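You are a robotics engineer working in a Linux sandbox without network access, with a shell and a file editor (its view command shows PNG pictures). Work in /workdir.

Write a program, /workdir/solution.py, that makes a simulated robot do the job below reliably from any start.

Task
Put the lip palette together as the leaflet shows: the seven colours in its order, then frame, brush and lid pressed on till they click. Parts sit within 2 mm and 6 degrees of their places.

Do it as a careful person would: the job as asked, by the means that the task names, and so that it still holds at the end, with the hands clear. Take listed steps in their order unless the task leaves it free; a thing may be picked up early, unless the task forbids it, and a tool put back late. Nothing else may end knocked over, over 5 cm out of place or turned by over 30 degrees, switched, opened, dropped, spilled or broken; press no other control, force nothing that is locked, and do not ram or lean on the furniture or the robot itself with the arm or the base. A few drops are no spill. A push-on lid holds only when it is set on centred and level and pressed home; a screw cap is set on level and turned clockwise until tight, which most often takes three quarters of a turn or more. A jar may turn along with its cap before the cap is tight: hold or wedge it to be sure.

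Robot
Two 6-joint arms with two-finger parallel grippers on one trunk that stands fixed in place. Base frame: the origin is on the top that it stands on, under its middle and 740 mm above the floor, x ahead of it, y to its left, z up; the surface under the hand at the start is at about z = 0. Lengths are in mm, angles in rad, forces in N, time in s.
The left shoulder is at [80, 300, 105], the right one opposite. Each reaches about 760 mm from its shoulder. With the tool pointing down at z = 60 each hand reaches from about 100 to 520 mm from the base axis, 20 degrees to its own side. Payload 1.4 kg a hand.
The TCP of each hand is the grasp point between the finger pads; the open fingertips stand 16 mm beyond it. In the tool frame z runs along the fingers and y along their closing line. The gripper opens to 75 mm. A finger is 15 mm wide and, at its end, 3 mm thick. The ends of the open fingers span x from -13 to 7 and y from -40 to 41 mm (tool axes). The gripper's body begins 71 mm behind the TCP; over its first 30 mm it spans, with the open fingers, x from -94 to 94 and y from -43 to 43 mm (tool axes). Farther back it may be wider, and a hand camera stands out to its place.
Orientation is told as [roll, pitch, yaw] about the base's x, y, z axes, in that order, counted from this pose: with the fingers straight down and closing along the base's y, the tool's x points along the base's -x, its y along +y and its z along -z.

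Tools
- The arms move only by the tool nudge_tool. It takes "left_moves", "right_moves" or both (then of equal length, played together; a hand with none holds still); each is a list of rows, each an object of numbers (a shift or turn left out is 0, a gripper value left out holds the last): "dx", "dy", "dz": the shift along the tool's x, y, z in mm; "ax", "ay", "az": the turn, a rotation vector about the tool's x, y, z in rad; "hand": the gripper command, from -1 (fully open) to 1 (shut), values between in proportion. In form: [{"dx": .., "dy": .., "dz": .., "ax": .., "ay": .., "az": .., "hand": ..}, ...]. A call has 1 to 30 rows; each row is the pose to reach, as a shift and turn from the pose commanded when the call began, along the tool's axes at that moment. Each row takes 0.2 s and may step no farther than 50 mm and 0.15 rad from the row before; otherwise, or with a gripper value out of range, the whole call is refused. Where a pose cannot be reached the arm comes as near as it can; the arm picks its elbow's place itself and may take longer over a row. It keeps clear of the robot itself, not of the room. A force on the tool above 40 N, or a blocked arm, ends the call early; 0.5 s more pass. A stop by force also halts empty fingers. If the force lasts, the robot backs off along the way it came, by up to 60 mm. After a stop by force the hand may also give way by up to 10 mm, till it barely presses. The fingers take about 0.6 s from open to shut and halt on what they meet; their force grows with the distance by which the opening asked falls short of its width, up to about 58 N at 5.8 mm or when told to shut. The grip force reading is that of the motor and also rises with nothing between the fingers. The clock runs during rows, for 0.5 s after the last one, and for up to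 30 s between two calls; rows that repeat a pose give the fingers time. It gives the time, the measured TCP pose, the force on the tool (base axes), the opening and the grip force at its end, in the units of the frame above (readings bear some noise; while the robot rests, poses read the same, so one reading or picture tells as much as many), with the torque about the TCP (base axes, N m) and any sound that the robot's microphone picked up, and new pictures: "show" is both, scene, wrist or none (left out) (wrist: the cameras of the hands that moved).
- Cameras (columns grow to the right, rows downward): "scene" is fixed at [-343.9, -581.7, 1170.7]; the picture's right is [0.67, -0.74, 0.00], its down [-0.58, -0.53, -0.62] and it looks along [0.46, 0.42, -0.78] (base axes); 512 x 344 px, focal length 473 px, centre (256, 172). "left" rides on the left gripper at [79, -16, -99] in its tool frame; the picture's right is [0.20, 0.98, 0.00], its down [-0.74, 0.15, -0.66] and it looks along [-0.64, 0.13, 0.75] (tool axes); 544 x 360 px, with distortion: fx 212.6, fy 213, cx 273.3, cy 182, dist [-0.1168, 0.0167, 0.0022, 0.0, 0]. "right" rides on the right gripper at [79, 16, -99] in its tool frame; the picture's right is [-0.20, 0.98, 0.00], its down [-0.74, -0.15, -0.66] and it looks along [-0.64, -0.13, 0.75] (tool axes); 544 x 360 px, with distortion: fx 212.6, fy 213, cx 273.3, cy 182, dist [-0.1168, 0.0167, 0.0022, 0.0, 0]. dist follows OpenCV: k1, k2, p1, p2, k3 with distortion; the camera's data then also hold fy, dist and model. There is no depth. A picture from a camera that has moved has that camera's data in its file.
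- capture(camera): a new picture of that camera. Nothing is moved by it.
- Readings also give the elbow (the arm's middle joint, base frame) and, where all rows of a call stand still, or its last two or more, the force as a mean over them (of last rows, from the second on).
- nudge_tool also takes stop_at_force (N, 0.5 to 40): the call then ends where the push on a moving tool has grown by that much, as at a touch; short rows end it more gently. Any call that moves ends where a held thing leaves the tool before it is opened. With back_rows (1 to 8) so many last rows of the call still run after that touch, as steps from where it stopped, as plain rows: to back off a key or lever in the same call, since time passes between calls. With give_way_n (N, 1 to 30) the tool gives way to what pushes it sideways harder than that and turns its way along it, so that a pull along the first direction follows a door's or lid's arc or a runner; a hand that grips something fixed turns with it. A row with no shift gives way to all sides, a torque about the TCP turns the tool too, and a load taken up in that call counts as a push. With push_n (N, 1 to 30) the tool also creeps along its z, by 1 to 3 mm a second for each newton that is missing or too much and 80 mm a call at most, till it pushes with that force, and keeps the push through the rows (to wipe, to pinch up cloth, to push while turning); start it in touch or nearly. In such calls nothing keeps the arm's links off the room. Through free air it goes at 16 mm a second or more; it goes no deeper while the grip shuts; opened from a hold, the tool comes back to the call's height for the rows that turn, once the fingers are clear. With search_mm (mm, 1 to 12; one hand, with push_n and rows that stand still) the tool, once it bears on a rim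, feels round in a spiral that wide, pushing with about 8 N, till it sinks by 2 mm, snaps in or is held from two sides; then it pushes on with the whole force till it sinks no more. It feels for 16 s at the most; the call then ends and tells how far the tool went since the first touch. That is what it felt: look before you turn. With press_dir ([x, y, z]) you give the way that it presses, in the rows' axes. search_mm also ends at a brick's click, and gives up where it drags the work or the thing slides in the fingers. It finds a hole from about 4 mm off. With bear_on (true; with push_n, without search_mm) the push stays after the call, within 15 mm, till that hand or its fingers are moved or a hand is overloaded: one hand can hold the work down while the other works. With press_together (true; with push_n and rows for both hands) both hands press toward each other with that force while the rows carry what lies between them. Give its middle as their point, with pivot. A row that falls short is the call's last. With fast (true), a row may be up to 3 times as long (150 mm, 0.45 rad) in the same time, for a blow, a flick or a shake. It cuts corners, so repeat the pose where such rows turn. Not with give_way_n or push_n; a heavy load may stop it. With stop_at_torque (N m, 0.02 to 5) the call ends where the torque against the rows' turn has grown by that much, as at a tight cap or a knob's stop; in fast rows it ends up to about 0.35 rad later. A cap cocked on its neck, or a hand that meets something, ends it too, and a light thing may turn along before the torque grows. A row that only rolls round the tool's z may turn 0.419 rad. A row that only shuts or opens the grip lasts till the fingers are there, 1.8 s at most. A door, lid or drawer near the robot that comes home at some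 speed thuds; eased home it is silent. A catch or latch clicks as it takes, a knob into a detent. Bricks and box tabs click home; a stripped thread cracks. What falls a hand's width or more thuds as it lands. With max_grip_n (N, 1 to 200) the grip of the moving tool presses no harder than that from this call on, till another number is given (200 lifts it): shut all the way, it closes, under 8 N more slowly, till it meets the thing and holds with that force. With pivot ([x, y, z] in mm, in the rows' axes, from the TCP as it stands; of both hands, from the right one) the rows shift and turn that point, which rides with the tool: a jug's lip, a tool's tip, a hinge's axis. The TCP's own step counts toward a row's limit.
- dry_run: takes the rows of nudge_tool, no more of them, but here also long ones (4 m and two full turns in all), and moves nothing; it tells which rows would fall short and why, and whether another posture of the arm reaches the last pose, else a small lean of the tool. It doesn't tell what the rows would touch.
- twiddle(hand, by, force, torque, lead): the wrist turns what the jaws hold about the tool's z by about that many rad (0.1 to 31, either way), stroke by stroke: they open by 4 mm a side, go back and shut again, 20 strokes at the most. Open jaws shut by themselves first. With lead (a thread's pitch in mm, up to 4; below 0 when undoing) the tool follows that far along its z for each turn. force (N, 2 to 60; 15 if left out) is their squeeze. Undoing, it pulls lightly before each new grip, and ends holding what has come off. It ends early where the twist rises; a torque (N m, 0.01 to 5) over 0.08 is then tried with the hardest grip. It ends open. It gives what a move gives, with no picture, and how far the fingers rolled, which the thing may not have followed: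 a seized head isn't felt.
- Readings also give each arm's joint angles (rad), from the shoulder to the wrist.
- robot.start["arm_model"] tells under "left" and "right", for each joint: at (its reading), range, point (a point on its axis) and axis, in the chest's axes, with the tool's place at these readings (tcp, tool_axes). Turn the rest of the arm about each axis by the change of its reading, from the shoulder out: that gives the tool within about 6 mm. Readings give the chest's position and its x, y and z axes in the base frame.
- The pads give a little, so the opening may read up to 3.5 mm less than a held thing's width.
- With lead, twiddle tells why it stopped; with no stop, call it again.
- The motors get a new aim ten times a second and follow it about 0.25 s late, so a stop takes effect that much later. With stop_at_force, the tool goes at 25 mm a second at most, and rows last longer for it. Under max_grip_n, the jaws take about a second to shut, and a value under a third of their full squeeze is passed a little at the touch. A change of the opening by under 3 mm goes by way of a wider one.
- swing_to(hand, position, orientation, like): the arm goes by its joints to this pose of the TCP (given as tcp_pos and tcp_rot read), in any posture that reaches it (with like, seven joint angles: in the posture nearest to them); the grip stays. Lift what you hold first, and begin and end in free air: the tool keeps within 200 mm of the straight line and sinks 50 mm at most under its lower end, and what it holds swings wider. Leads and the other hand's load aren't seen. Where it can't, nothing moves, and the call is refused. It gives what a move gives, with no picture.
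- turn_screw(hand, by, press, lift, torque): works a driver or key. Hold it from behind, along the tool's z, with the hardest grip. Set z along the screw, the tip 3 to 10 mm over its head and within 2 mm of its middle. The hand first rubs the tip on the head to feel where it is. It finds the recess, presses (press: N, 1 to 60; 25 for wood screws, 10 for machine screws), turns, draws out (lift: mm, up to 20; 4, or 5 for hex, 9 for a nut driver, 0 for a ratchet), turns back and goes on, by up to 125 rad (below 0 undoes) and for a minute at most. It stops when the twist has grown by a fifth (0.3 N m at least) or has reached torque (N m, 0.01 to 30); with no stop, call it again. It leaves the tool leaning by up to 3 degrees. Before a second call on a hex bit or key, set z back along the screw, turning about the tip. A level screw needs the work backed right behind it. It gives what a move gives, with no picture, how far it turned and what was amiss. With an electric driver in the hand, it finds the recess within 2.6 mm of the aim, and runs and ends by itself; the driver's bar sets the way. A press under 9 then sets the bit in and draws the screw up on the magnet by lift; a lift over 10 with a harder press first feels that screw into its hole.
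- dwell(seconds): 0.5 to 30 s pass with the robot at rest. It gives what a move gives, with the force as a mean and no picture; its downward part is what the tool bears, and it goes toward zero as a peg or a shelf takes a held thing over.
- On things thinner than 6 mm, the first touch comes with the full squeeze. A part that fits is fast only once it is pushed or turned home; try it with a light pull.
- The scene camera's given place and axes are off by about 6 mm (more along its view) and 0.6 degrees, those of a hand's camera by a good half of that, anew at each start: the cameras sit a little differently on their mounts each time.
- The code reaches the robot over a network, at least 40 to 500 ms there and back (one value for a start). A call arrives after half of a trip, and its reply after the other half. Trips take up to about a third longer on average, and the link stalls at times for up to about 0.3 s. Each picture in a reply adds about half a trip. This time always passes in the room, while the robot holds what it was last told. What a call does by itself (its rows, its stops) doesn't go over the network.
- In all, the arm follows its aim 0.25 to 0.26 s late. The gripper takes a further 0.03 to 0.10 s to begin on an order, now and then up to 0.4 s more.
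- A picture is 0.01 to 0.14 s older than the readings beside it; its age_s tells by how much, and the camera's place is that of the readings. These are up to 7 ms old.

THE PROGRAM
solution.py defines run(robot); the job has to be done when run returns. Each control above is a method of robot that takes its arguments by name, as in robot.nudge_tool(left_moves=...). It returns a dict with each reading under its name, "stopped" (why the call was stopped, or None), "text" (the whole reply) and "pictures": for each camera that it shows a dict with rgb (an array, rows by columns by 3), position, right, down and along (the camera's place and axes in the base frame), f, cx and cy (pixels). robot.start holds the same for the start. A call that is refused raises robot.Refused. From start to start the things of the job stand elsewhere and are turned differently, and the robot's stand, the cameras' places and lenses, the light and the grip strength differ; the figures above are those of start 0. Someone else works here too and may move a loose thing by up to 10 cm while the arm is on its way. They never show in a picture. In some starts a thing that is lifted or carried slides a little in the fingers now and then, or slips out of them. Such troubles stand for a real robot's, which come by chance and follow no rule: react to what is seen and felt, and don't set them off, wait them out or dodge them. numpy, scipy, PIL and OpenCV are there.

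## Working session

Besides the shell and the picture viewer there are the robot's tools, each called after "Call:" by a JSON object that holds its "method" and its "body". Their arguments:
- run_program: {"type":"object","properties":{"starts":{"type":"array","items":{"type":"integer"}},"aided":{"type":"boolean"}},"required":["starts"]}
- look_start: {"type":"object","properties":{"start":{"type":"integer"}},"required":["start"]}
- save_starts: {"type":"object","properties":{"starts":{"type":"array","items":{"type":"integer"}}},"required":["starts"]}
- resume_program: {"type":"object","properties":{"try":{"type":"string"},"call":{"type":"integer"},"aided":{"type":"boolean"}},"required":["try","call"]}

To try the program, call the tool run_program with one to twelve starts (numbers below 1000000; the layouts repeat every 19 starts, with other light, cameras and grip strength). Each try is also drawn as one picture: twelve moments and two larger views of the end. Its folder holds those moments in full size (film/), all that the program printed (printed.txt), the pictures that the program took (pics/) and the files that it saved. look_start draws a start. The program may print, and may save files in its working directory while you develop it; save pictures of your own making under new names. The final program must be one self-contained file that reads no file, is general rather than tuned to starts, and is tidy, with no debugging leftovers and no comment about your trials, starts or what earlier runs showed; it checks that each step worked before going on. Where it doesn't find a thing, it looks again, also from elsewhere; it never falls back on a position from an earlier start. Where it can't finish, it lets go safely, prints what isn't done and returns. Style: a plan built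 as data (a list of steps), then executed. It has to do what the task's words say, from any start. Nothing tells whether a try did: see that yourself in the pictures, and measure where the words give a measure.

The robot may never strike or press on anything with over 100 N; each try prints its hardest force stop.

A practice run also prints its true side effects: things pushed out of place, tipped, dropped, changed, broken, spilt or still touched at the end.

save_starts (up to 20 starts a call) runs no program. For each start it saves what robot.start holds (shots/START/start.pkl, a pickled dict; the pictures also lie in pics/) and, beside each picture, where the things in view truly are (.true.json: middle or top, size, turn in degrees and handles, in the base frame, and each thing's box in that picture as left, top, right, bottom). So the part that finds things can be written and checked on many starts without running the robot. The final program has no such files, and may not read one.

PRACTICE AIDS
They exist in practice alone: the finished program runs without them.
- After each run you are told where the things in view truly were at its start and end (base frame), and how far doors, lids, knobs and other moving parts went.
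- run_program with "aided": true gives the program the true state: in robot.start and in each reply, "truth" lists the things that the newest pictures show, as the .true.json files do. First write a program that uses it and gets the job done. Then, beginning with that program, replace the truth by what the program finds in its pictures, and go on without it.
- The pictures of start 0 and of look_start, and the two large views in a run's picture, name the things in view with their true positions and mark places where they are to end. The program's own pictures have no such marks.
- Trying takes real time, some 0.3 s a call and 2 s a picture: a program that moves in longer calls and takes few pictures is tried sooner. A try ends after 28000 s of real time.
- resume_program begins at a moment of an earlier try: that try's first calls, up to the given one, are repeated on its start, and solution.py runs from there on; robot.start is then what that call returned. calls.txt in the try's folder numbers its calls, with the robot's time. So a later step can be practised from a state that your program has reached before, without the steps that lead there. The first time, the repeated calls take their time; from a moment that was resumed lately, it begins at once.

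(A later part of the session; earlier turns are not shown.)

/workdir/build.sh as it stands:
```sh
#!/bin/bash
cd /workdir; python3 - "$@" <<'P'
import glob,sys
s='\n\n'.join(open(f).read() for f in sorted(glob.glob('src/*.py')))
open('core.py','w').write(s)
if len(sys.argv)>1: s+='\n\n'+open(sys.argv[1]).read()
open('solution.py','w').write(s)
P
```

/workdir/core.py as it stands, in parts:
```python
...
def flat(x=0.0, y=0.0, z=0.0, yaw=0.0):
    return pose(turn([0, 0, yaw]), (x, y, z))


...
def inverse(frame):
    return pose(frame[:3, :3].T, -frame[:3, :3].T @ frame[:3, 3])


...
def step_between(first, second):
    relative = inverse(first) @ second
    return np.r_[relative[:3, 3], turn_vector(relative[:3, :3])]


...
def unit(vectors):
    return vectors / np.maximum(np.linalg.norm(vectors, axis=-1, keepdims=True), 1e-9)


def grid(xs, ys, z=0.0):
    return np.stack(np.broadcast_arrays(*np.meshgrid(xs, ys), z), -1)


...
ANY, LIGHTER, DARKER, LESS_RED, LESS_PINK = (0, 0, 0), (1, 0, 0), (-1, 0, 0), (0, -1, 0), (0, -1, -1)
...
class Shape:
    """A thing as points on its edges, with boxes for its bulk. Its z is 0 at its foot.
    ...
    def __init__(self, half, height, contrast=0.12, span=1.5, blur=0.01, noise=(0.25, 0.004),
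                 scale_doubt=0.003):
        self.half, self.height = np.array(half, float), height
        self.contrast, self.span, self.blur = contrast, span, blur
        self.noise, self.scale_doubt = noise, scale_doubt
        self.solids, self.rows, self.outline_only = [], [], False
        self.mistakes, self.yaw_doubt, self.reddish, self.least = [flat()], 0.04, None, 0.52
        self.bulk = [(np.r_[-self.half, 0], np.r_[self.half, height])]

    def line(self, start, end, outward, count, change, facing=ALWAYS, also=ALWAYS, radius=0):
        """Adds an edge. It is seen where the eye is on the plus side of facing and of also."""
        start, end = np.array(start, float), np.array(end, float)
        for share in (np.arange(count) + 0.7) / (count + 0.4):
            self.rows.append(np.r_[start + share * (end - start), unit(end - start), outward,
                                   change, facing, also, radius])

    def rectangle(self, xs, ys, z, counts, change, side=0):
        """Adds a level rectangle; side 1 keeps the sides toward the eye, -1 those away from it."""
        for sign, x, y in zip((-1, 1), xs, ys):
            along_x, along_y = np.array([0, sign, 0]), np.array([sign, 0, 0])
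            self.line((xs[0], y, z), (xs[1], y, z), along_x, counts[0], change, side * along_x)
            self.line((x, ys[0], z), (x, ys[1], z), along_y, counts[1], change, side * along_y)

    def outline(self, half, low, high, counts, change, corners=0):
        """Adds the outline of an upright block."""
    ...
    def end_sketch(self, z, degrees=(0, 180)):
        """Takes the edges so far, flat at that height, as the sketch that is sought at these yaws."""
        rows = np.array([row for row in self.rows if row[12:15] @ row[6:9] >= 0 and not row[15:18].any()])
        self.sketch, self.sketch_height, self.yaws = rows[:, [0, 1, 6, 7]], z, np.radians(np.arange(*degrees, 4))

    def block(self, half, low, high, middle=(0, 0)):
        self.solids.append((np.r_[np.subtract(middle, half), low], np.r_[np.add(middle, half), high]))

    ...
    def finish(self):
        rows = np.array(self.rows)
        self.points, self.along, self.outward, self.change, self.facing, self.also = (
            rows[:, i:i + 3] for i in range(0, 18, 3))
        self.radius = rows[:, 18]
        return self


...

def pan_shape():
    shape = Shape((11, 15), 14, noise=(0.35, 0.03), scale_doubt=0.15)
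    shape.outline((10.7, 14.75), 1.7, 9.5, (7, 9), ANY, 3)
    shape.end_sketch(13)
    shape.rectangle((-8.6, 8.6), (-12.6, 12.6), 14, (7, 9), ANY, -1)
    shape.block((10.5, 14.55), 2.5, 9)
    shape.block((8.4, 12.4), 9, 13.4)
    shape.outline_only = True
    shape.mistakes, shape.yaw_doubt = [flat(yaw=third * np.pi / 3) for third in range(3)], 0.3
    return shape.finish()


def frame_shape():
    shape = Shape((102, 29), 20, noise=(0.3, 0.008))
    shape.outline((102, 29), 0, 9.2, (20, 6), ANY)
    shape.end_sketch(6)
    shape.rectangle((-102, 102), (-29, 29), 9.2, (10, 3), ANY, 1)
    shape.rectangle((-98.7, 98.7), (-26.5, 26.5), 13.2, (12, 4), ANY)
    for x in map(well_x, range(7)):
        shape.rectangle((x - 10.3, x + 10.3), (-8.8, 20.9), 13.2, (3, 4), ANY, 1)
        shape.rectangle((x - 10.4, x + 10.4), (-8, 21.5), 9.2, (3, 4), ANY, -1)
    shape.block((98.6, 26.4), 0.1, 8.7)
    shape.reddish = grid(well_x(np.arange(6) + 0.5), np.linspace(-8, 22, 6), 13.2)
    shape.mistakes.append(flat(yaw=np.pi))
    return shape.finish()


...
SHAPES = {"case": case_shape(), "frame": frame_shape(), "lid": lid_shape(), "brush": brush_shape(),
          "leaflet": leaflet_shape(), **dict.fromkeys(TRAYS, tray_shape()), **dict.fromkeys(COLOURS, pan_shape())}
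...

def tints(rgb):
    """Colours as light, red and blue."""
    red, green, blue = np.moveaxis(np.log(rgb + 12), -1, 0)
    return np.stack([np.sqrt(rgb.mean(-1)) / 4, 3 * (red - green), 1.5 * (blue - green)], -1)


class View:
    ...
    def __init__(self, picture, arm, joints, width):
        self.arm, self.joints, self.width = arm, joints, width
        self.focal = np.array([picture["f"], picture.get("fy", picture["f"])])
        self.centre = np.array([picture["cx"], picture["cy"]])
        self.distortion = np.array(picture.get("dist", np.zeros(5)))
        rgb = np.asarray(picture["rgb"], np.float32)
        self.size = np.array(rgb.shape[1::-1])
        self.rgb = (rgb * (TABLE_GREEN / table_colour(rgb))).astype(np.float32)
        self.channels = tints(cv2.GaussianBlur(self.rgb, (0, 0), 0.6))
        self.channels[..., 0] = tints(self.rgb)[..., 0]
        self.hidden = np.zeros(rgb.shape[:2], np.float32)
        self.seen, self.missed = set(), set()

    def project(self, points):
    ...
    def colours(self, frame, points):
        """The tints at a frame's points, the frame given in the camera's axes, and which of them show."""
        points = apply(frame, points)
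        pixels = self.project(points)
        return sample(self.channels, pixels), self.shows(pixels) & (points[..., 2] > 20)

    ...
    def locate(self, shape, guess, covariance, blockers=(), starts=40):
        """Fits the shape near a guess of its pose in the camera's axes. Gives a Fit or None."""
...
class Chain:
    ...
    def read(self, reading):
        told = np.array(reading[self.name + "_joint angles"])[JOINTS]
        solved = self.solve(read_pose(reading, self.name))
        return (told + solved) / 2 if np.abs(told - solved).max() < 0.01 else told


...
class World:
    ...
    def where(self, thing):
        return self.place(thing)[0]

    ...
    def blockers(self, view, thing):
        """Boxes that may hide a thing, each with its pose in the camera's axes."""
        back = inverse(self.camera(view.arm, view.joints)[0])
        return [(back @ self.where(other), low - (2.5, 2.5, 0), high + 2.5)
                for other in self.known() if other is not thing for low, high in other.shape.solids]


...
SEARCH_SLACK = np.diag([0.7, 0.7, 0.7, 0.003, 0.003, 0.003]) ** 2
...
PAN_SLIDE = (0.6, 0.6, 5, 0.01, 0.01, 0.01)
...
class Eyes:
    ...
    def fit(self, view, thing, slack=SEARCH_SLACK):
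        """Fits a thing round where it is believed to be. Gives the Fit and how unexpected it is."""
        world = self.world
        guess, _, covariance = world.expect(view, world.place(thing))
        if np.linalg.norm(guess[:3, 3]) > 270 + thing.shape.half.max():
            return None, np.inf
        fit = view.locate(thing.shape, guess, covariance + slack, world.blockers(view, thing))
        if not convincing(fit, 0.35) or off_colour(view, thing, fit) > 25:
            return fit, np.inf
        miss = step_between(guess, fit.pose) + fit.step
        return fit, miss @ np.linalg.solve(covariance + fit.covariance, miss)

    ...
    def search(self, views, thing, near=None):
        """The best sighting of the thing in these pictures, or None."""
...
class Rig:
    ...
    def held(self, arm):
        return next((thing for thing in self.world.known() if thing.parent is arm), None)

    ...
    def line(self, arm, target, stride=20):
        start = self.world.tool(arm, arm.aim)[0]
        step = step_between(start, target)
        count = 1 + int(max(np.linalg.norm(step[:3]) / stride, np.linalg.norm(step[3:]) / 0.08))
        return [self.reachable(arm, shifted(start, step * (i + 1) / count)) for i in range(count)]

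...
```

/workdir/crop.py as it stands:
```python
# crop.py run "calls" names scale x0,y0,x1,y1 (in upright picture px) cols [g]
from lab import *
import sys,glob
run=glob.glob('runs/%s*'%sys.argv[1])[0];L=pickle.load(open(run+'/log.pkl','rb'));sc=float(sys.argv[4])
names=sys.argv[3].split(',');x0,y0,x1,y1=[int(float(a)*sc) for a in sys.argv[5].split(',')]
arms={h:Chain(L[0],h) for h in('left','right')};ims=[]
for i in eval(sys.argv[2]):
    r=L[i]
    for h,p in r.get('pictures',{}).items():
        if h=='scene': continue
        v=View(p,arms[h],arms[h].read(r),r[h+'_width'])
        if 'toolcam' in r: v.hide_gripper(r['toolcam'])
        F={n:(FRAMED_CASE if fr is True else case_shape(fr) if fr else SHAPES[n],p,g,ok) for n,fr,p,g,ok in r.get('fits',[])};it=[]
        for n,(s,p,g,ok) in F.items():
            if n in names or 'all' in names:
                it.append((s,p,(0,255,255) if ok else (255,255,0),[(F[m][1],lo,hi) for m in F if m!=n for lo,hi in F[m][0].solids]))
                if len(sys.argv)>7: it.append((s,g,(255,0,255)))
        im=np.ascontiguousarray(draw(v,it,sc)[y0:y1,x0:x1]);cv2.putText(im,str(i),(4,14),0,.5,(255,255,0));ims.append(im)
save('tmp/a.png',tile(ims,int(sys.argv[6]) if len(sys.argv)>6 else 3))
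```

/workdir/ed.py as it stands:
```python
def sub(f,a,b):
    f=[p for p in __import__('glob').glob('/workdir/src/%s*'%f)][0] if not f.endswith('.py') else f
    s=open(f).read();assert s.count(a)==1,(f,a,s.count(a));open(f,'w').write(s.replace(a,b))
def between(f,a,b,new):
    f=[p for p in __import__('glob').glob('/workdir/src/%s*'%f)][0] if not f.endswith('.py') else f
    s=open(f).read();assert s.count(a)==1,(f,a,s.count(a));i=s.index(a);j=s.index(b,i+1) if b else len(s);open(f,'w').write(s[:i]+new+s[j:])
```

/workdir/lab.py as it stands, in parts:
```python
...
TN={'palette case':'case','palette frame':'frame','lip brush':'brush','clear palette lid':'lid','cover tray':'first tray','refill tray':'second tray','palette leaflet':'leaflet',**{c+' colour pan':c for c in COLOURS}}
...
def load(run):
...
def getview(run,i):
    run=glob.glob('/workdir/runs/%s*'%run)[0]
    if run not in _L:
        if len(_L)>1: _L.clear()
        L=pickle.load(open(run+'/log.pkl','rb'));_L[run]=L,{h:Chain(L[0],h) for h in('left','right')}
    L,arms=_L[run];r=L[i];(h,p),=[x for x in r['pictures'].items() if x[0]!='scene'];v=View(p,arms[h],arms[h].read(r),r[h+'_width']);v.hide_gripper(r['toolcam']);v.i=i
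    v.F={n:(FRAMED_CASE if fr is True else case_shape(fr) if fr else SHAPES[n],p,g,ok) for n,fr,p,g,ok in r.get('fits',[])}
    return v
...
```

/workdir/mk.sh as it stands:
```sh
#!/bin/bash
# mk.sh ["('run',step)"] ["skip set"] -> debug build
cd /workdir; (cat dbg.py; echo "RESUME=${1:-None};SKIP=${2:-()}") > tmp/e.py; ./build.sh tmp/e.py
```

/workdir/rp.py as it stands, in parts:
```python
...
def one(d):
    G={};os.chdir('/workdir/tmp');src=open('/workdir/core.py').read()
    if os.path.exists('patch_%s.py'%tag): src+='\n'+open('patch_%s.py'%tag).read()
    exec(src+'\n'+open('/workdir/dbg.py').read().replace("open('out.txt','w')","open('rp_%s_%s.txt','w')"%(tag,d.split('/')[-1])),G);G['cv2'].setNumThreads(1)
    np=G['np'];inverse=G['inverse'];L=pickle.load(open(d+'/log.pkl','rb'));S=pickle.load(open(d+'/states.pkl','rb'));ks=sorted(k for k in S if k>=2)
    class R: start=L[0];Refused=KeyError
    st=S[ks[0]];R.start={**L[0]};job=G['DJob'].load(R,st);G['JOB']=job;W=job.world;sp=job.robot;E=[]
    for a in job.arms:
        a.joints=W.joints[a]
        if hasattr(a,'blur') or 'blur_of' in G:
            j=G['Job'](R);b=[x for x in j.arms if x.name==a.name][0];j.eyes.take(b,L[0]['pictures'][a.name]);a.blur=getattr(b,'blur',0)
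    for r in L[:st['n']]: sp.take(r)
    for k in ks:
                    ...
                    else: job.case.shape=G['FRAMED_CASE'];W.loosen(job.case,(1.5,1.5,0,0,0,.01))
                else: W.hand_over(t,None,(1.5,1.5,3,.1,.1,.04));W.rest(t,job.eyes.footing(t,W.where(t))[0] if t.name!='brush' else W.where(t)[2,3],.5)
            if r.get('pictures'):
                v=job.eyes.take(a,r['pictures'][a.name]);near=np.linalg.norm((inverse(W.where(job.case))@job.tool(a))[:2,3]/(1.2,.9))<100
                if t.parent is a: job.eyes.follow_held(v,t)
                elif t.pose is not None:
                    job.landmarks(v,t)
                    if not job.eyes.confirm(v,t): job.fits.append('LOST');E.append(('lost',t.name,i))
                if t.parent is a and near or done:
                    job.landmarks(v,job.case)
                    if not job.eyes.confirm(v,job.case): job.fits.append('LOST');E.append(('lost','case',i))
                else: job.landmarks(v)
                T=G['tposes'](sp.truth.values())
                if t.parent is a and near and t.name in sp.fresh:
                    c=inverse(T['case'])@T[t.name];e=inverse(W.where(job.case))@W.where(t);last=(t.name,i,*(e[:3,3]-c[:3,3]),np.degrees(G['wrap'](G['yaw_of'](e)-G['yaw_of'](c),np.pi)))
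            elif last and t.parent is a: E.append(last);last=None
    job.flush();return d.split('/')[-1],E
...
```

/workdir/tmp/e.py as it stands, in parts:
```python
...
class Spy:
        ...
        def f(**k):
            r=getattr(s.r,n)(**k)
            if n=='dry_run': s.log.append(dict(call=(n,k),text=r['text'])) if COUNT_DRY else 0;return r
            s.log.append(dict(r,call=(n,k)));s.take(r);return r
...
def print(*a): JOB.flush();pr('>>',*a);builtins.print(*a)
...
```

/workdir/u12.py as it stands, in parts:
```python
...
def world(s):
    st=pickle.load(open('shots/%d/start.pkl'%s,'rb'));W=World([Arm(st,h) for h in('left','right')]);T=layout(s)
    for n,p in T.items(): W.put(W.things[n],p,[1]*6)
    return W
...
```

View /workdir/tmp/a.png

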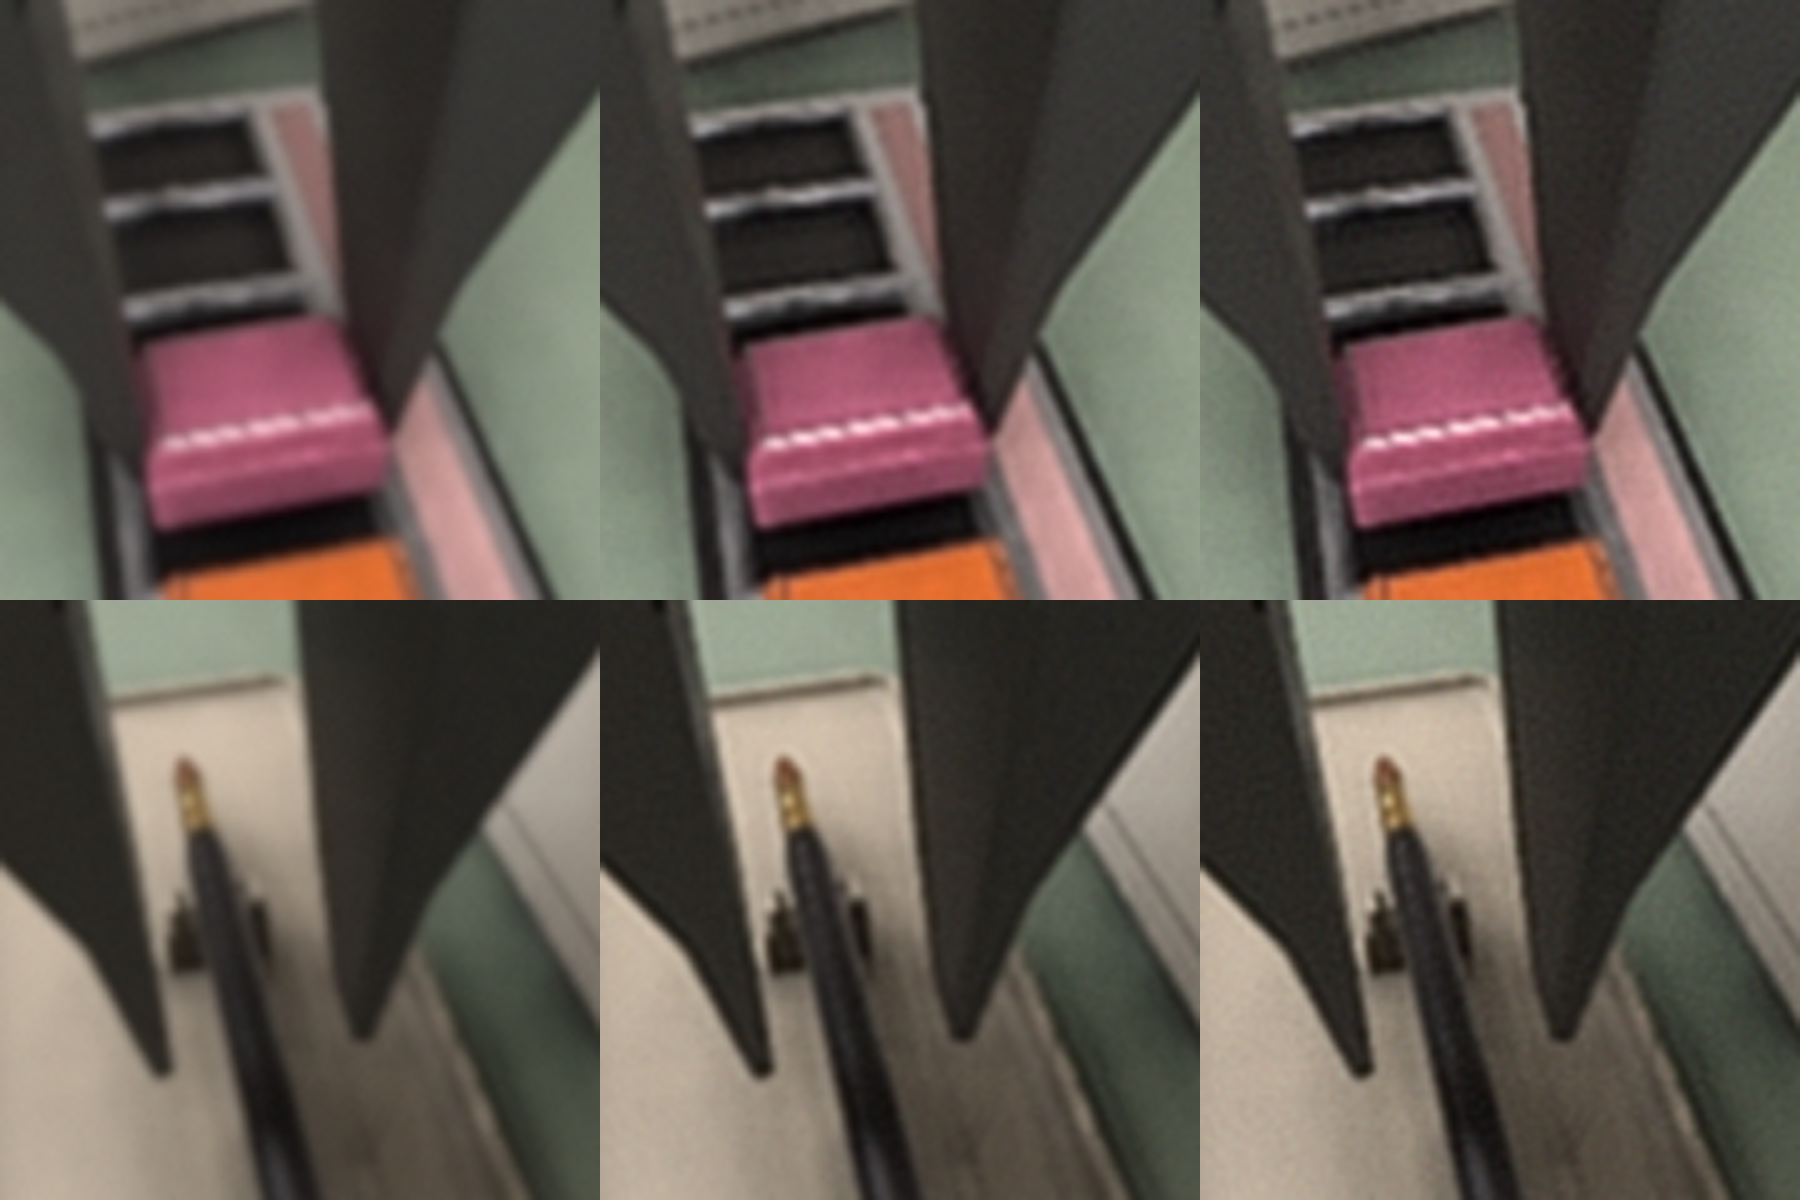

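```bash
cd /workdir && python3 - <<'E'
from ed import *
sub('20','def tints(rgb):','''def edge_width(light):
    """How wide a picture's edges are, in pixels, told by how little more blur flattens them."""
    soft = cv2.GaussianBlur(light, (0, 0), 1.5)
    slopes = [np.hypot(*np.gradient(image)) for image in (light, soft)]
    steep, flattened = (cv2.dilate(slope, np.ones((3, 3))) for slope in slopes)
    crests = slopes[1] > np.maximum(0.9 * flattened, 0.15 * soft + 0.001)
    return 1.5 / np.sqrt(max(np.median(steep[crests] / flattened[crests]) ** 2 - 1, 1)) if crests.any() else 0


def sharpened(rgb):
    """Takes out what blur a lens has beyond that of a good one (Richardson and Lucy's method)."""
    sharp = light = (rgb / 255 + 0.02) ** 2.2
    blur = partial(cv2.GaussianBlur, ksize=(0, 0), sigmaX=np.sqrt(max(edge_width(light.mean(-1)) ** 2 - 0.46, 0.01)))
    for _ in range(15):
        sharp = sharp * blur(light / blur(sharp))
    return (sharp ** (1 / 2.2) - 0.02).clip(0, 1) * 255


def tints(rgb):''')
sub('20','rgb = np.asarray(picture["rgb"], np.float32)','rgb = sharpened(np.asarray(picture["rgb"], np.float32))')
sub('rp.py','''                if t.parent is a and near or done:
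''','''                over=t.name in('frame','lid') and t.parent is a and abs((inverse(W.where(job.case))@W.where(t))[1,3])<30
                if over: pass
                elif t.parent is a and near or done:
''')
E
./mk.sh; (time python3 rp.py sharp 024 025) > tmp/rp.out 2>&1 &
sleep 570; cat /workdir/tmp/rp.out
```

```text
pan 119 mean [-0.04 -0.16 -0.79  0.04] rms [0.71 0.52 1.11 0.42] bad ['34@98[-0.5  0.4 -5.8]']
frame 14 mean [-0.21 -0.22  1.48  0.19] rms [0.65 0.79 1.84 0.52] bad ['30@134[-0.2 -1.3  3.2]', '33@157[-0.5 -1.7  3.8]']
brush 13 mean [-0.07 -0.16  2.87 -0.47] rms [0.83 0.39 2.96 0.71] bad ['20@154[-1.8 -0.   2. ]', '25@204[ 0.5 -0.4  3.4]', '31@171[-0.4 -0.1  3.4]', '26@169[ 0.3 -0.4  2.9]', '32@141[0.5 0.3 3.2]', '34@156[ 0.1 -0.4  3.4]', '36@169[-0.6  0.   3.9]', '37@135[0.9 0.3 3.6]', '54@210[ 0.9 -0.3  3.2]']
lid 13 mean [ 0.12 -0.27 -0.01 -0.18] rms [0.61 0.68 1.39 0.48] bad ['23@164[-0.  -0.3  4.3]', '25@216[-0.3 -1.8 -0. ]']
lost []

real	9m12.887s
user	17m13.386s
sys	0m7.664s
```

```bash
cd /workdir && python3 crop.py 025_start34 "[92,95,97,98]" red 6 215,140,335,240 2 g; awk '/== step 6/,/== step 7/' tmp/rp_sharp_025_start34.txt | tail -12 | cut -c1-220
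```

```text
92 l nuP [211.6 274.9  42.5] Fz-0 w45  cas:0.53/84 red:0.87/38 | T [202 282   5] -34 t0 d [ 0.7 -0.5  0. ] -0.7
93 l nu [208.3 277.9  27.2] Fz1 w45  | T [202 282   5] -34 t0 d [ 0.7 -0.5  0. ] -0.7
94 l nu [208.3 278.2  27.3] Fz-0 w30  | T [202 282   5] -35 t0 d [ 0.9 -0.2  0. ] 0.2
95 l nuP [213.5 274.7  53.2] Fz-1 w30  red:0.60/28 cas:0.55/106 | T [207 279  31] -34 t0 d [ 1.6 -0.6 -0.1] -0.5
96 l nu [263.2  85.2  51. ] Fz-1 w30  | T [257  84  29] 15 t0 inC [28.2  4.9] dC [ 0.7 -0.1 -0.5] -0.2
97 l nuP [263.3  85.1  51. ] Fz0 w30  red:0.57/29 SLID[ 0.2  0.6 -5.1 -0.2 -0.1 -0. ] cas:0.69/136 | T [257  84  29] 15 t0 inC [28.2  4.9] dC [ 0.1  0.5 -6.2] -0.1
98 l nuP [265.7  85.4  42. ] Fz-0 w30  red:0.78/29 cas:0.68/139 | T [258  83  20] 14 t0 inC [27.5  6.1] dC [-0.5  0.4 -5.8] 1.1
99 l nu [266.   86.   30.6] Fz-1 w30  | T [258  84   9] 15 t0 inC [27.3  5.1] dC [-0.9  0.7 -6.2] 0.2
100 l nu [264.9  85.2  27.1] Fz-0 w30  | T [258  84   5] 15 t0 inC [27.3  5.1] dC [ 0.3  1.2 -5.7] 0.1
101 l nu [265.2  85.5  27.1] Fz0 w42  | T [258  84   5] 15 t0 inC [27.3  5.1]
102 l nuP [264.8  86.   54.8] Fz0 w42  cas:0.65/208 | T [293 348   5] -7 t0 d [-0.  -0.3 -0.2] 0.3
== step 7 ('lay', 5)
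```

View /workdir/tmp/a.png

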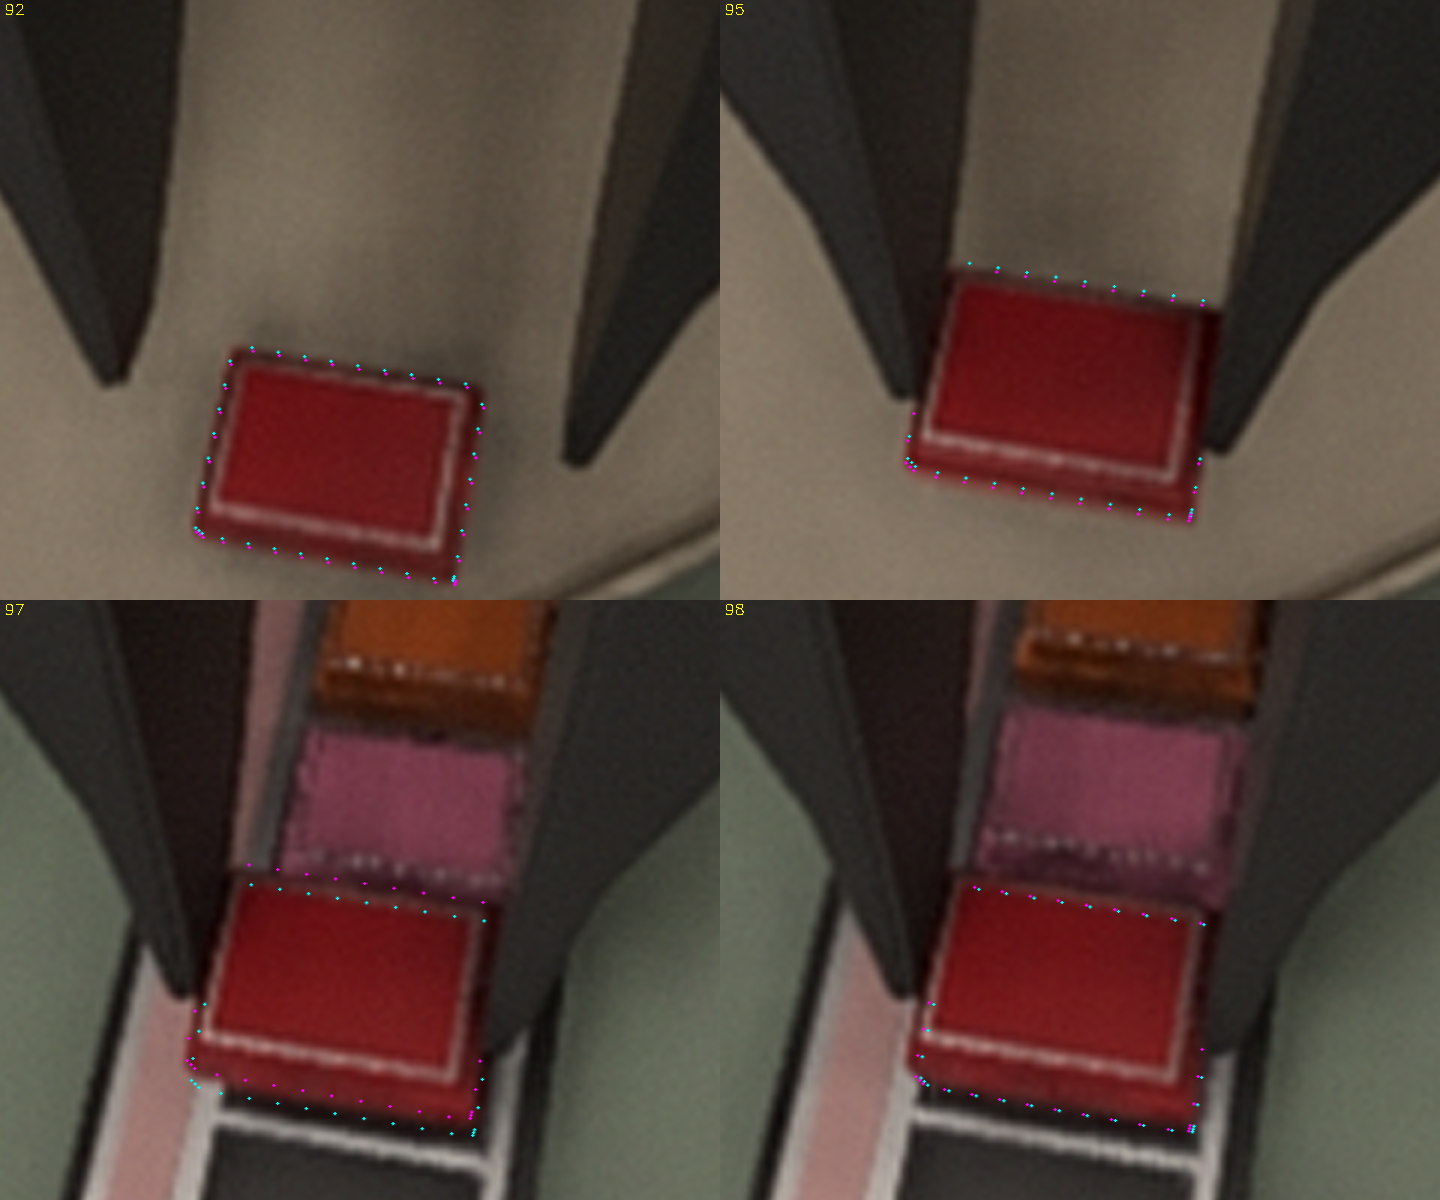

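```bash
cd /workdir; cat > w13.py <<'E'
from lab import *
import re
D=[]
for d in sorted(glob.glob('runs/02[45]*')):
    run=d[5:];L=pickle.load(open(d+'/log.pkl','rb'));T=open(d+'/out.txt').read();line={int(m[1]):m[0] for m in re.finditer(r'^(\d+) [lr] nu.*$',T,re.M)}
    def rel(i):
        m=re.search(r'\[([^\]]*)\].*\| T\?? \[([^\]]*)\]',line[i]);return float(m[2].split()[2])-float(m[1].split()[2])
    for i,r in enumerate(L):
        if r.get('call',(0,{}))[1].get('max_grip_n')==25:
            h='left' if 'left_moves' in r['call'][1] else 'right'
            if not 27<r[h+'_width']<32: continue
            seq=[j for j in range(i+1,i+12) if j<len(L) and L[j].get('pictures')][:3]
            if not all(27<L[j][h+'_width']<32 for j in seq): continue
            n=[TN.get(k) for k in [t['name'] for t in L[seq[0]]['truth'] if 'pan' in t['name'] and t['centre'][2]>20]]
            if not n: continue
            n=n[0];V=[getview(run,j) for j in seq]
            if any(n not in v.F for v in V[:2]): continue
            for v in V:
                c=v.project(V[0].F[n][2][None,:3,3])[0].astype(int)
                v.centre=v.centre-(c-50);v.size=np.array([100,100]);sl=np.s_[c[1]-50:c[1]+50,c[0]-50:c[0]+50];v.channels=v.channels[sl].copy();v.hidden=v.hidden[sl].copy();v.rgb=v.rgb[sl].copy();v.arm=None
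            D.append(dict(run=run[9:],seq=seq,name=n,before=V[0].F[n][2],guess=V[1].F[n][2],views=V,slide=[rel(j)-rel(i) for j in seq]))
            for v in V: v.F=None
pickle.dump(D,open('tmp/held.pkl','wb'));print(len(D))
print([(x['run'],x['seq'][0],np.round(x['slide'],1)) for x in D if np.abs(x['slide']).max()>1.6])
E
python3 w13.py
```

```text
120
[('25', 155, array([ 0.2, -0.7, -1.7])), ('25', 166, array([ 0. , -3. , -2.6])), ('35', 167, array([ 0.3, -1.6, -1.3])), ('35', 206, array([-0.2,  1.3,  2. ])), ('27', 87, array([-0. , -3.2, -2.8])), ('28', 43, array([ 0.2, -0.3,  1.7])), ('32', 28, array([ 0.2, -2.5, -0.2])), ('33', 54, array([ 0.1, -2.8,  1.3])), ('33', 116, array([-0.3, -1.7, -1.1])), ('36', 84, array([-0.6,  0.5,  1.6])), ('37', 28, array([-0.4, -2.8, -1.4])), ('37', 54, array([-0.4, -1.8, -1.1])), ('54', 154, array([-0. ,  1.9,  1.7]))]
```

```bash
cd /workdir && cat > w14.py <<'E'
from lab import *
D=pickle.load(open('tmp/held.pkl','rb'))
def mk(kind):
    shape = Shape((11, 15), 14, noise=(0.35, 0.03), scale_doubt=0.15)
    shape.outline((10.7, 14.75), 1.7, 9.5, (7, 9), ANY, 3)
    shape.rectangle((-8.6, 8.6), (-12.6, 12.6), 14, (7, 9), ANY, -1)
    shape.block((10.5, 14.55), 2.5, 9);shape.block((8.4, 12.4), 9, 13.4)
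    shape.outline_only = kind==0
    if kind in(2,3,5): shape.rectangle((-7.5, 7.5), (-11.5, 11.5), 14, (5, 9), LESS_RED if kind!=3 else ANY)
    if kind in(4,5): shape.rectangle((-8.6, 8.6), (-12.6, 12.6), 14, (7, 9), (0,1,0), 1)
    return shape.finish()
for kind in range(6):
    S=mk(kind);res=[]
    for x in D:
        real=-2.9 if (x['run'],x['seq'][0]) in(('25',166),('27',87)) else 0
        for v in x['views'][1:]:
            a=v.locate(S,x['guess']@flat(z=real),SEARCH_SLACK*.7);b=v.locate(S,x['guess']@flat(z=real+2),SEARCH_SLACK*.5+np.diag(PAN_SLIDE)**2)
            if a and b:
                ray=unit(inverse(x['guess'])[:3,3]-(0,0,7));d=step_between(x['guess']@flat(z=real),b.pose)[:3];dz=d[2]-d[0]*ray[2]/ray[0]
                res.append((a.quality,b.quality,dz,b.merit-a.merit,x['run'],v.i))
    R=np.array([r[:4] for r in res]);print(kind,len(R),'q',np.percentile(R[:,0],[0,5,50]),'dz rms',np.sqrt((R[:,2]**2).mean()).round(2),np.percentile(np.abs(R[:,2]),[50,90]),[(r[4],r[5],round(r[2],1),round(r[3],1)) for r in res if abs(r[2])>2.2])
E
python3 w14.py | sed 's/np.float64//g'
```

```text
0 240 q [0.305 0.45  0.675] dz rms 1.58 [0.414 0.977] [('32', 65, (6.0), (3.8)), ('32', 66, (13.1), (1.9)), ('34', 97, (-7.7), (7.3)), ('34', 98, (-7.7), (6.3)), ('36', 87, (14.1), (6.5))]
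1 240 q [0.305 0.448 0.663] dz rms 1.58 [0.414 0.983] [('28', 45, (-3.7), (1.0)), ('28', 46, (-4.6), (3.5)), ('32', 65, (6.0), (3.8)), ('32', 66, (13.1), (1.9)), ('34', 97, (-6.5), (5.0)), ('34', 98, (-6.6), (0.2)), ('36', 87, (14.1), (6.5))]
2 240 q [0.309 0.358 0.52 ] dz rms 0.87 [0.32  0.768] [('24', 66, (7.5), (3.2)), ('27', 69, (7.3), (5.4)), ('34', 97, (-2.9), (-3.9)), ('34', 98, (-3.5), (-2.4))]
3 240 q [0.348 0.405 0.57 ] dz rms 0.55 [0.31  0.735] [('34', 97, (-3.3), (-4.2)), ('34', 98, (-4.0), (-2.1))]
4 240 q [0.31  0.412 0.574] dz rms 1.0 [0.591 1.073] [('28', 45, (-3.9), (0.6)), ('28', 46, (-4.8), (3.2)), ('34', 97, (-6.3), (5.1)), ('34', 98, (-6.4), (4.3))]
5 240 q [0.237 0.306 0.449] dz rms 0.52 [0.233 0.658] [('34', 97, (-3.5), (-0.5)), ('34', 98, (-3.9), (-0.3))]
```

```bash
cd /workdir && cat > w15.py <<'E'
from lab import *
D=pickle.load(open('tmp/held.pkl','rb'));S0=SHAPES['red']
# mean |gradient| and signed chroma gradient across the top face's edges, in mm
xs=np.arange(4,13.01,.25);out={}
for x in D:
    v=x['views'][0];f=v.locate(S0,x['guess'],SEARCH_SLACK)
    if not f or f.quality<.7: continue
    near=np.sign(inverse(f.pose)[0,3])
    for nm,P in(('near',grid(near*xs,np.linspace(-8,8,9),14)),('far',grid(-near*xs,np.linspace(-8,8,9),14)),('side',np.swapaxes(grid(np.linspace(-5,5,9),(xs+4)*np.sign(inverse(f.pose)[1,3]),14),0,1)),('oside',np.swapaxes(grid(np.linspace(-5,5,9),-(xs+4)*np.sign(inverse(f.pose)[1,3]),14),0,1))):
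        c,_=v.colours(f.pose,P);g=np.gradient(c.mean(0),axis=0)*4;out.setdefault(nm,[]).append(np.c_[np.linalg.norm(g,axis=1),g])
for k,a in out.items():
    a=np.array(a);m=np.median(a,0);print(k,len(a))
    for j,nm in enumerate(('abs','light','red')): print('  ',nm,' '.join('%3.0f'%(100*z) for z in m[8:-4,j]))
print('      ',' '.join('%3.0f'%(10*z) for z in xs[8:-4]))
E
python3 w15.py
```

```text
near 109
   abs  26  34  46  57  62  63  56  46  36  30  40  57  56  56  58  49  38  24  12   6   5   6  10  14  16
   light   1   2   5  18  29  34  38  36  30   9 -17 -28 -31 -25 -25 -23 -15  -9  -4  -1   1  -0  -2  -8 -10
   red -18 -26 -32 -36 -39 -40 -32 -23 -12   6  25  36  40  42  42  34  23  12   5   1  -1  -1   1   4   6
far 109
   abs   9  12  16  21  29  37  48  61  74  83  86  84  80  71  54  37  22  14   9   6   5   4   2   2   2
   light  -1  -2  -3  -4  -4  -4   0   9  21  33  41  47  51  48  36  21  10   3  -0  -1  -2  -1  -1   0   1
   red  -6  -9 -13 -17 -24 -32 -42 -53 -62 -67 -64 -58 -49 -40 -28 -22 -15 -11  -7  -5  -3  -2  -1  -1  -0
side 109
   abs   7  11  18  26  33  42  48  54  47  33  29  31  31  33  33  43  57  71  69  60  48  36  25  17  12
   light  -2  -2  -2  -2  -2  -1  -1  -2  -7 -12 -22 -22 -23 -21 -20  -6  11  21  24  17   8   1  -2  -2  -1
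   red  -4  -8 -13 -20 -26 -32 -34 -31 -25 -14  -8  -1   0  -5 -15 -30 -44 -57 -58 -51 -40 -30 -21 -15 -10
oside 109
   abs   6   8  12  17  23  31  37  45  52  53  48  48  48  46  43  38  35  28  23  21  19  17  16  14  11
   light  -4  -4  -4  -4  -4  -4  -7 -12 -18 -22 -22 -18 -12 -11  -9  -8  -6  -2   2   6   9  11  11  10   7
   red  -2  -4  -8 -13 -20 -25 -31 -35 -36 -33 -34 -35 -37 -35 -31 -28 -25 -24 -19 -15 -13 -10  -9  -7  -7
        60  62  65  68  70  72  75  78  80  82  85  88  90  92  95  98 100 102 105 108 110 112 115 118 120
```

```bash
cd /workdir && python3 - <<'E'
s=open('w14.py').read()
a=s.index('def mk');b=s.index('for kind in')
s=s[:a]+'''def mk(kind):
    hx,hy,z,far,ch,n=kind
    shape = Shape((11, 15), 14, noise=(0.35, 0.03), scale_doubt=0.15)
    shape.outline((10.7, 14.75), 1.7, 9.5, (7, 9), ANY, 3)
    if far: shape.rectangle((-8.6, 8.6), (-12.6, 12.6), 14, (7, 9), ANY, -1)
    shape.block((10.5, 14.55), 2.5, 9);shape.block((7.4, 11.4), 9, 13.4)
    shape.rectangle((-hx, hx), (-hy, hy), z, n, ch)
    return shape.finish()
'''+s[b:].replace('range(6)','[(7.8,11.8,14,0,ANY,(6,9)),(7.8,11.8,14.5,0,ANY,(6,9)),(7.8,11.8,14.5,0,LESS_RED,(6,9)),(7.8,11.8,15,0,ANY,(6,9)),(7.8,11.8,14.5,1,ANY,(6,9)),(7.8,11.8,14.5,0,ANY,(8,14))]')
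s=s.replace("'dz rms'","'mean',np.median(R[:,2]).round(2),'dz rms'")
open('w14.py','w').write(s)
E
python3 w14.py | sed 's/np.float64//g'
```

```text
(7.8, 11.8, 14, 0, (0, 0, 0), (6, 9)) 240 q [0.31  0.379 0.556] mean 0.94 dz rms 1.29 [0.97  1.684] [('23', 57, (2.4), (3.3)), ('25', 100, (6.8), (1.9)), ('25', 157, (-2.4), (4.7)), ('35', 135, (7.5), (-5.2)), ('35', 158, (2.5), (2.6)), ('34', 59, (2.2), (3.0)), ('34', 97, (-3.5), (2.2)), ('34', 98, (-2.8), (0.4)), ('36', 87, (2.4), (3.9))]
(7.8, 11.8, 14.5, 0, (0, 0, 0), (6, 9)) 240 q [0.339 0.389 0.56 ] mean 0.31 dz rms 0.68 [0.428 0.994] [('25', 157, (-2.3), (1.4)), ('34', 97, (-3.2), (-0.3)), ('34', 98, (-3.5), (0.3))]
(7.8, 11.8, 14.5, 0, (0, -1, 0), (6, 9)) 240 q [0.239 0.301 0.485] mean 0.37 dz rms 1.05 [0.531 1.767] [('23', 57, (2.5), (6.3)), ('27', 69, (7.0), (-0.8)), ('27', 70, (2.4), (-1.4)), ('32', 54, (2.2), (-1.2)), ('34', 97, (-2.9), (0.9)), ('34', 98, (-3.2), (1.0)), ('36', 74, (2.5), (0.5)), ('36', 87, (2.6), (2.2)), ('36', 100, (2.4), (4.2))]
(7.8, 11.8, 15, 0, (0, 0, 0), (6, 9)) 240 q [0.366 0.419 0.577] mean -0.28 dz rms 0.62 [0.345 0.75 ] [('34', 97, (-3.6), (0.0)), ('34', 98, (-4.6), (1.0))]
(7.8, 11.8, 14.5, 1, (0, 0, 0), (6, 9)) 240 q [0.332 0.44  0.583] mean 0.12 dz rms 0.73 [0.261 0.791] [('34', 97, (-5.6), (-1.9)), ('34', 98, (-6.1), (1.0))]
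(7.8, 11.8, 14.5, 0, (0, 0, 0), (8, 14)) 240 q [0.324 0.399 0.6  ] mean 0.31 dz rms 0.64 [0.399 0.971] [('34', 97, (-3.5), (2.1)), ('34', 98, (-3.0), (3.1))]
```

```bash
cd /workdir && python3 - <<'E'
from ed import *
between('10','def pan_shape():','def frame_shape',
'''def pan_shape(held=False):
    """A pan shows its rim only from close by; a held one needs it, as its outline meets other pans."""
    shape = Shape((11, 15), 14, noise=(0.35, 0.03), scale_doubt=0.15)
    shape.outline((10.7, 14.75), 1.7, 9.5, (7, 9), ANY, 3)
    shape.end_sketch(13)
    shape.rectangle((-8.6, 8.6), (-12.6, 12.6), 14, (7, 9), ANY, -1)
    shape.block((10.5, 14.55), 2.5, 9)
    shape.block((8.4, 12.4), 9, 13.4)
    if held:
        shape.rectangle((-7.5, 7.5), (-11.5, 11.5), 14.2, (5, 9), ANY)
    else:
        shape.outline_only, shape.in_hand = True, pan_shape(True)
    shape.mistakes, shape.yaw_doubt = [flat(yaw=third * np.pi / 3) for third in range(3)], 0.3
    return shape.finish()


''')
sub('10','self.solids, self.rows, self.outline_only = [], [], False','self.solids, self.rows, self.outline_only, self.in_hand = [], [], False, self')
sub('55','''        fit = view.locate(thing.shape, guess, covariance + slack, world.blockers(view, thing))''','''        shape = thing.shape.in_hand if thing.parent else thing.shape
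        fit = view.locate(shape, guess, covariance + slack, world.blockers(view, thing))''')
sub('rp.py',"ks=sorted(k for k in S if k>=2)","ks=sorted(k for k in S if k in eval(os.environ.get('STEPS','range(2,13)')))\n    if not ks: return d,[]")
E
./mk.sh; for v in "a 3.7 42" "b 3.7 33" "c 3.9 33"; do set -- $v; cat > tmp/patch_$1.py <<E
def brush_shape():
    shape = Shape((75, 4), 4, noise=(0.3, 0.004), scale_doubt=0.01)
    for side in (-1, 1):
        shape.line((-$3, 0, 0), ($3, 0, 0), (0, side, 0), 14, LIGHTER, radius=side * $2)
        shape.line((side * 50.5, -0.5, 0), (side * 50.5, 0.5, 0), (side, 0, 0), 3, LIGHTER)
    shape.end_sketch(0)
    for side in (-1, 1):
        for end in (-1, 1):
            shape.line((end * 54, 0, 0), (end * 71, 0, 0), (0, side, 0), 5, ANY, radius=side * 2.6)
        shape.line((side * 74.7, -0.5, 0), (side * 74.7, 0.5, 0), (side, 0, 0), 3, ANY)
    shape.bulk = [((-75, -4, -4), (75, 4, 4))]
    shape.reddish, shape.least = grid(np.r_[-69:-52:3, 54:71:3], [0]), 0.62
    return shape.finish()
SHAPES['brush']=brush_shape()
E
STEPS="[11]" python3 rp.py $1 024 025 | cut -c1-250; cat tmp/rp_$1_*.txt | grep -o ' bru:0...' | cut -c6- | sort -n | awk '{a[NR]=$1} END{print a[1],a[int(NR/10)],a[int(NR/2)]}'; done; grep -h 'bru:' tmp/rp_b_025_start3[267].txt | cut -c1-200
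```

```text
brush 13 mean [ 0.06 -0.14  1.82 -0.43] rms [0.93 0.37 2.13 0.66] bad ['20@154[-1.7  0.   2.1]', '25@204[ 0.5 -0.4  2.9]', '31@171[-0.5 -0.2  2.7]', '32@141[0.5 0.2 2.9]', '37@135[0.9 0.2 3.1]']
lost []
0.45 0.51 0.66
brush 13 mean [ 0.04 -0.11  2.02 -0.51] rms [0.93 0.35 2.36 0.79] bad ['20@154[-1.7  0.   2. ]', '25@204[ 0.5 -0.5  3. ]', '31@171[-0.5 -0.   3. ]', '26@169[ 0.3 -0.1  3.2]', '32@141[0.5 0.1 3.2]', '36@169[-0.4 -0.1  3.2]', '37@135[0.9 0.2 3.1]', '54
lost []
0.46 0.51 0.67
brush 13 mean [ 0.08 -0.1   1.68 -0.55] rms [0.96 0.38 2.22 0.82] bad ['20@154[-1.7  0.1  2.2]', '25@204[ 0.5 -0.5  2.9]', '31@171[-0.5  0.2  3.4]', '26@169[0.3 0.1 3.2]', '32@141[ 0.5 -0.   3.1]', '37@135[1.  0.1 2.8]', '54@210[ 1.8  0.1 -0.1]']
lost []
0.42 0.49 0.62
135 r nuP [ 381.5 -408.    77.1] Fz-0 w75  bru:0.74/60 | T [ 383 -406   19] -84 t11 d [-1.5 -0.9  0.4] -0.1
136 r nuP [ 381.8 -407.2   47.2] Fz0 w23  bru:0.69/60 | T [ 383 -406   19] -84 t11 d [-1.6 -0.9  0.4] -0.1
139 r nuP [ 380.9 -406.9   58.5] Fz1 w7  bru:0.66/31 SLID[ 0.1 -0.1  0.9 -0.  -0.4 -0.4] | T [ 383 -406   45] -84 t11 d [-2.1 -1.3  0.8] -0.7
140 r nuP [221.6 -99.   62.9] Fz-1 w7  bru:0.47/31 SLID[ 0.1  0.1  0.8 -0.  -0.2 -0.3] cas:0.65/135 | T [223 -99  50] -5 t10 inC [  0.5 -17. ] dC [0.1 0.2 2.2] -0.3
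141 r nuP [ 220.8 -100.8   44.7] Fz-1 w7  bru:0.51/30 cas:0.65/124 | T [ 221 -100   31] -4 t11 inC [ -1.4 -18.2] dC [0.5 0.1 3.2] -1.2
157 l nuP [452.   36.1  77.2] Fz1 w75  bru:0.66/60 | T [453  32  19] -90 t11 d [-0.3 -1.8  0.5] 0.2
158 l nuP [451.7  32.   47.9] Fz-1 w23  !lea:0.41/26 bru:0.64/60 !lea:0.40/26 | T [453  32  19] -90 t11 d [-0.3 -1.7  0.6] 0.1
161 l nuP [346.7 100.4 118.6] Fz0 w37  cas:0.69/106 bru:0.84/28 | T [453  32  19] -90 t11 d [-0.4 -1.8  0.5] 0.1
162 l nuP [457.9  34.2  70.7] Fz1 w75  bru:0.65/60 | T [453  32  19] -90 t11 d [-0.4 -1.8  0.6] 0.1
163 l nuP [450.7  32.4  45.5] Fz0 w23  bru:0.66/60 | T [453  32  19] -90 t11 d [-0.4 -1.8  0.6] 0.1
166 l nuP [450.4  31.7  60.8] Fz2 w6  bru:0.70/32 | T [451  35  45] -90 t12 d [-0.6 -1.8  0.9] 0.2
168 l nuP [303.1 277.6  65.5] Fz-0 w6  bru:0.66/32 SLID[-0.1  0.   1.3  0.  -0.4  0.2] !lea:0.44/20 cas:0.49/131 | T [302 277  51] 92 t12 inC [  1.4 -18.1] dC [-0.5 -0.1  1.9] 0.4
169 l nuP [302.  277.6  49.3] Fz0 w6  bru:0.60/32 SLID[ 0.1  0.   1.1  0.  -0.3  0.1] !lea:0.38/15 cas:0.51/122 | T [301 277  34] 92 t12 inC [  1.3 -19.1] dC [-0.4 -0.1  3.2] 0.2
128 r nuP [ 442.7 -309.7   76.2] Fz-1 w75  bru:0.72/60 | T [ 440 -307   19] -90 t11 d [ 2.2 -1.6  0.9] 0.6
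129 r nuP [ 441.2 -307.5   45.8] Fz-0 w23  bru:0.69/60 | T [ 440 -307   19] -90 t11 d [ 2.  -1.2  1.1] 0.6
132 r nuP [ 441.8 -306.3   57.4] Fz-0 w7  bru:0.80/33 | T [ 439 -307   45] -90 t12 d [ 2.6 -0.2  0.8] 0.2
134 r nuP [ 221.6 -104.9   61. ] Fz1 w7  bru:0.68/33 cas:0.67/119 | T [ 218 -105   49] 167 t12 inC [ -0.1 -17.5] dC [0.7 0.4 2.3] -0.0
135 r nuP [ 220.  -104.7   45. ] Fz-2 w7  bru:0.61/33 cas:0.68/111 | T [ 217 -105   31] 167 t12 inC [ -1.  -17.7] dC [0.9 0.2 3.1] -0.1
```

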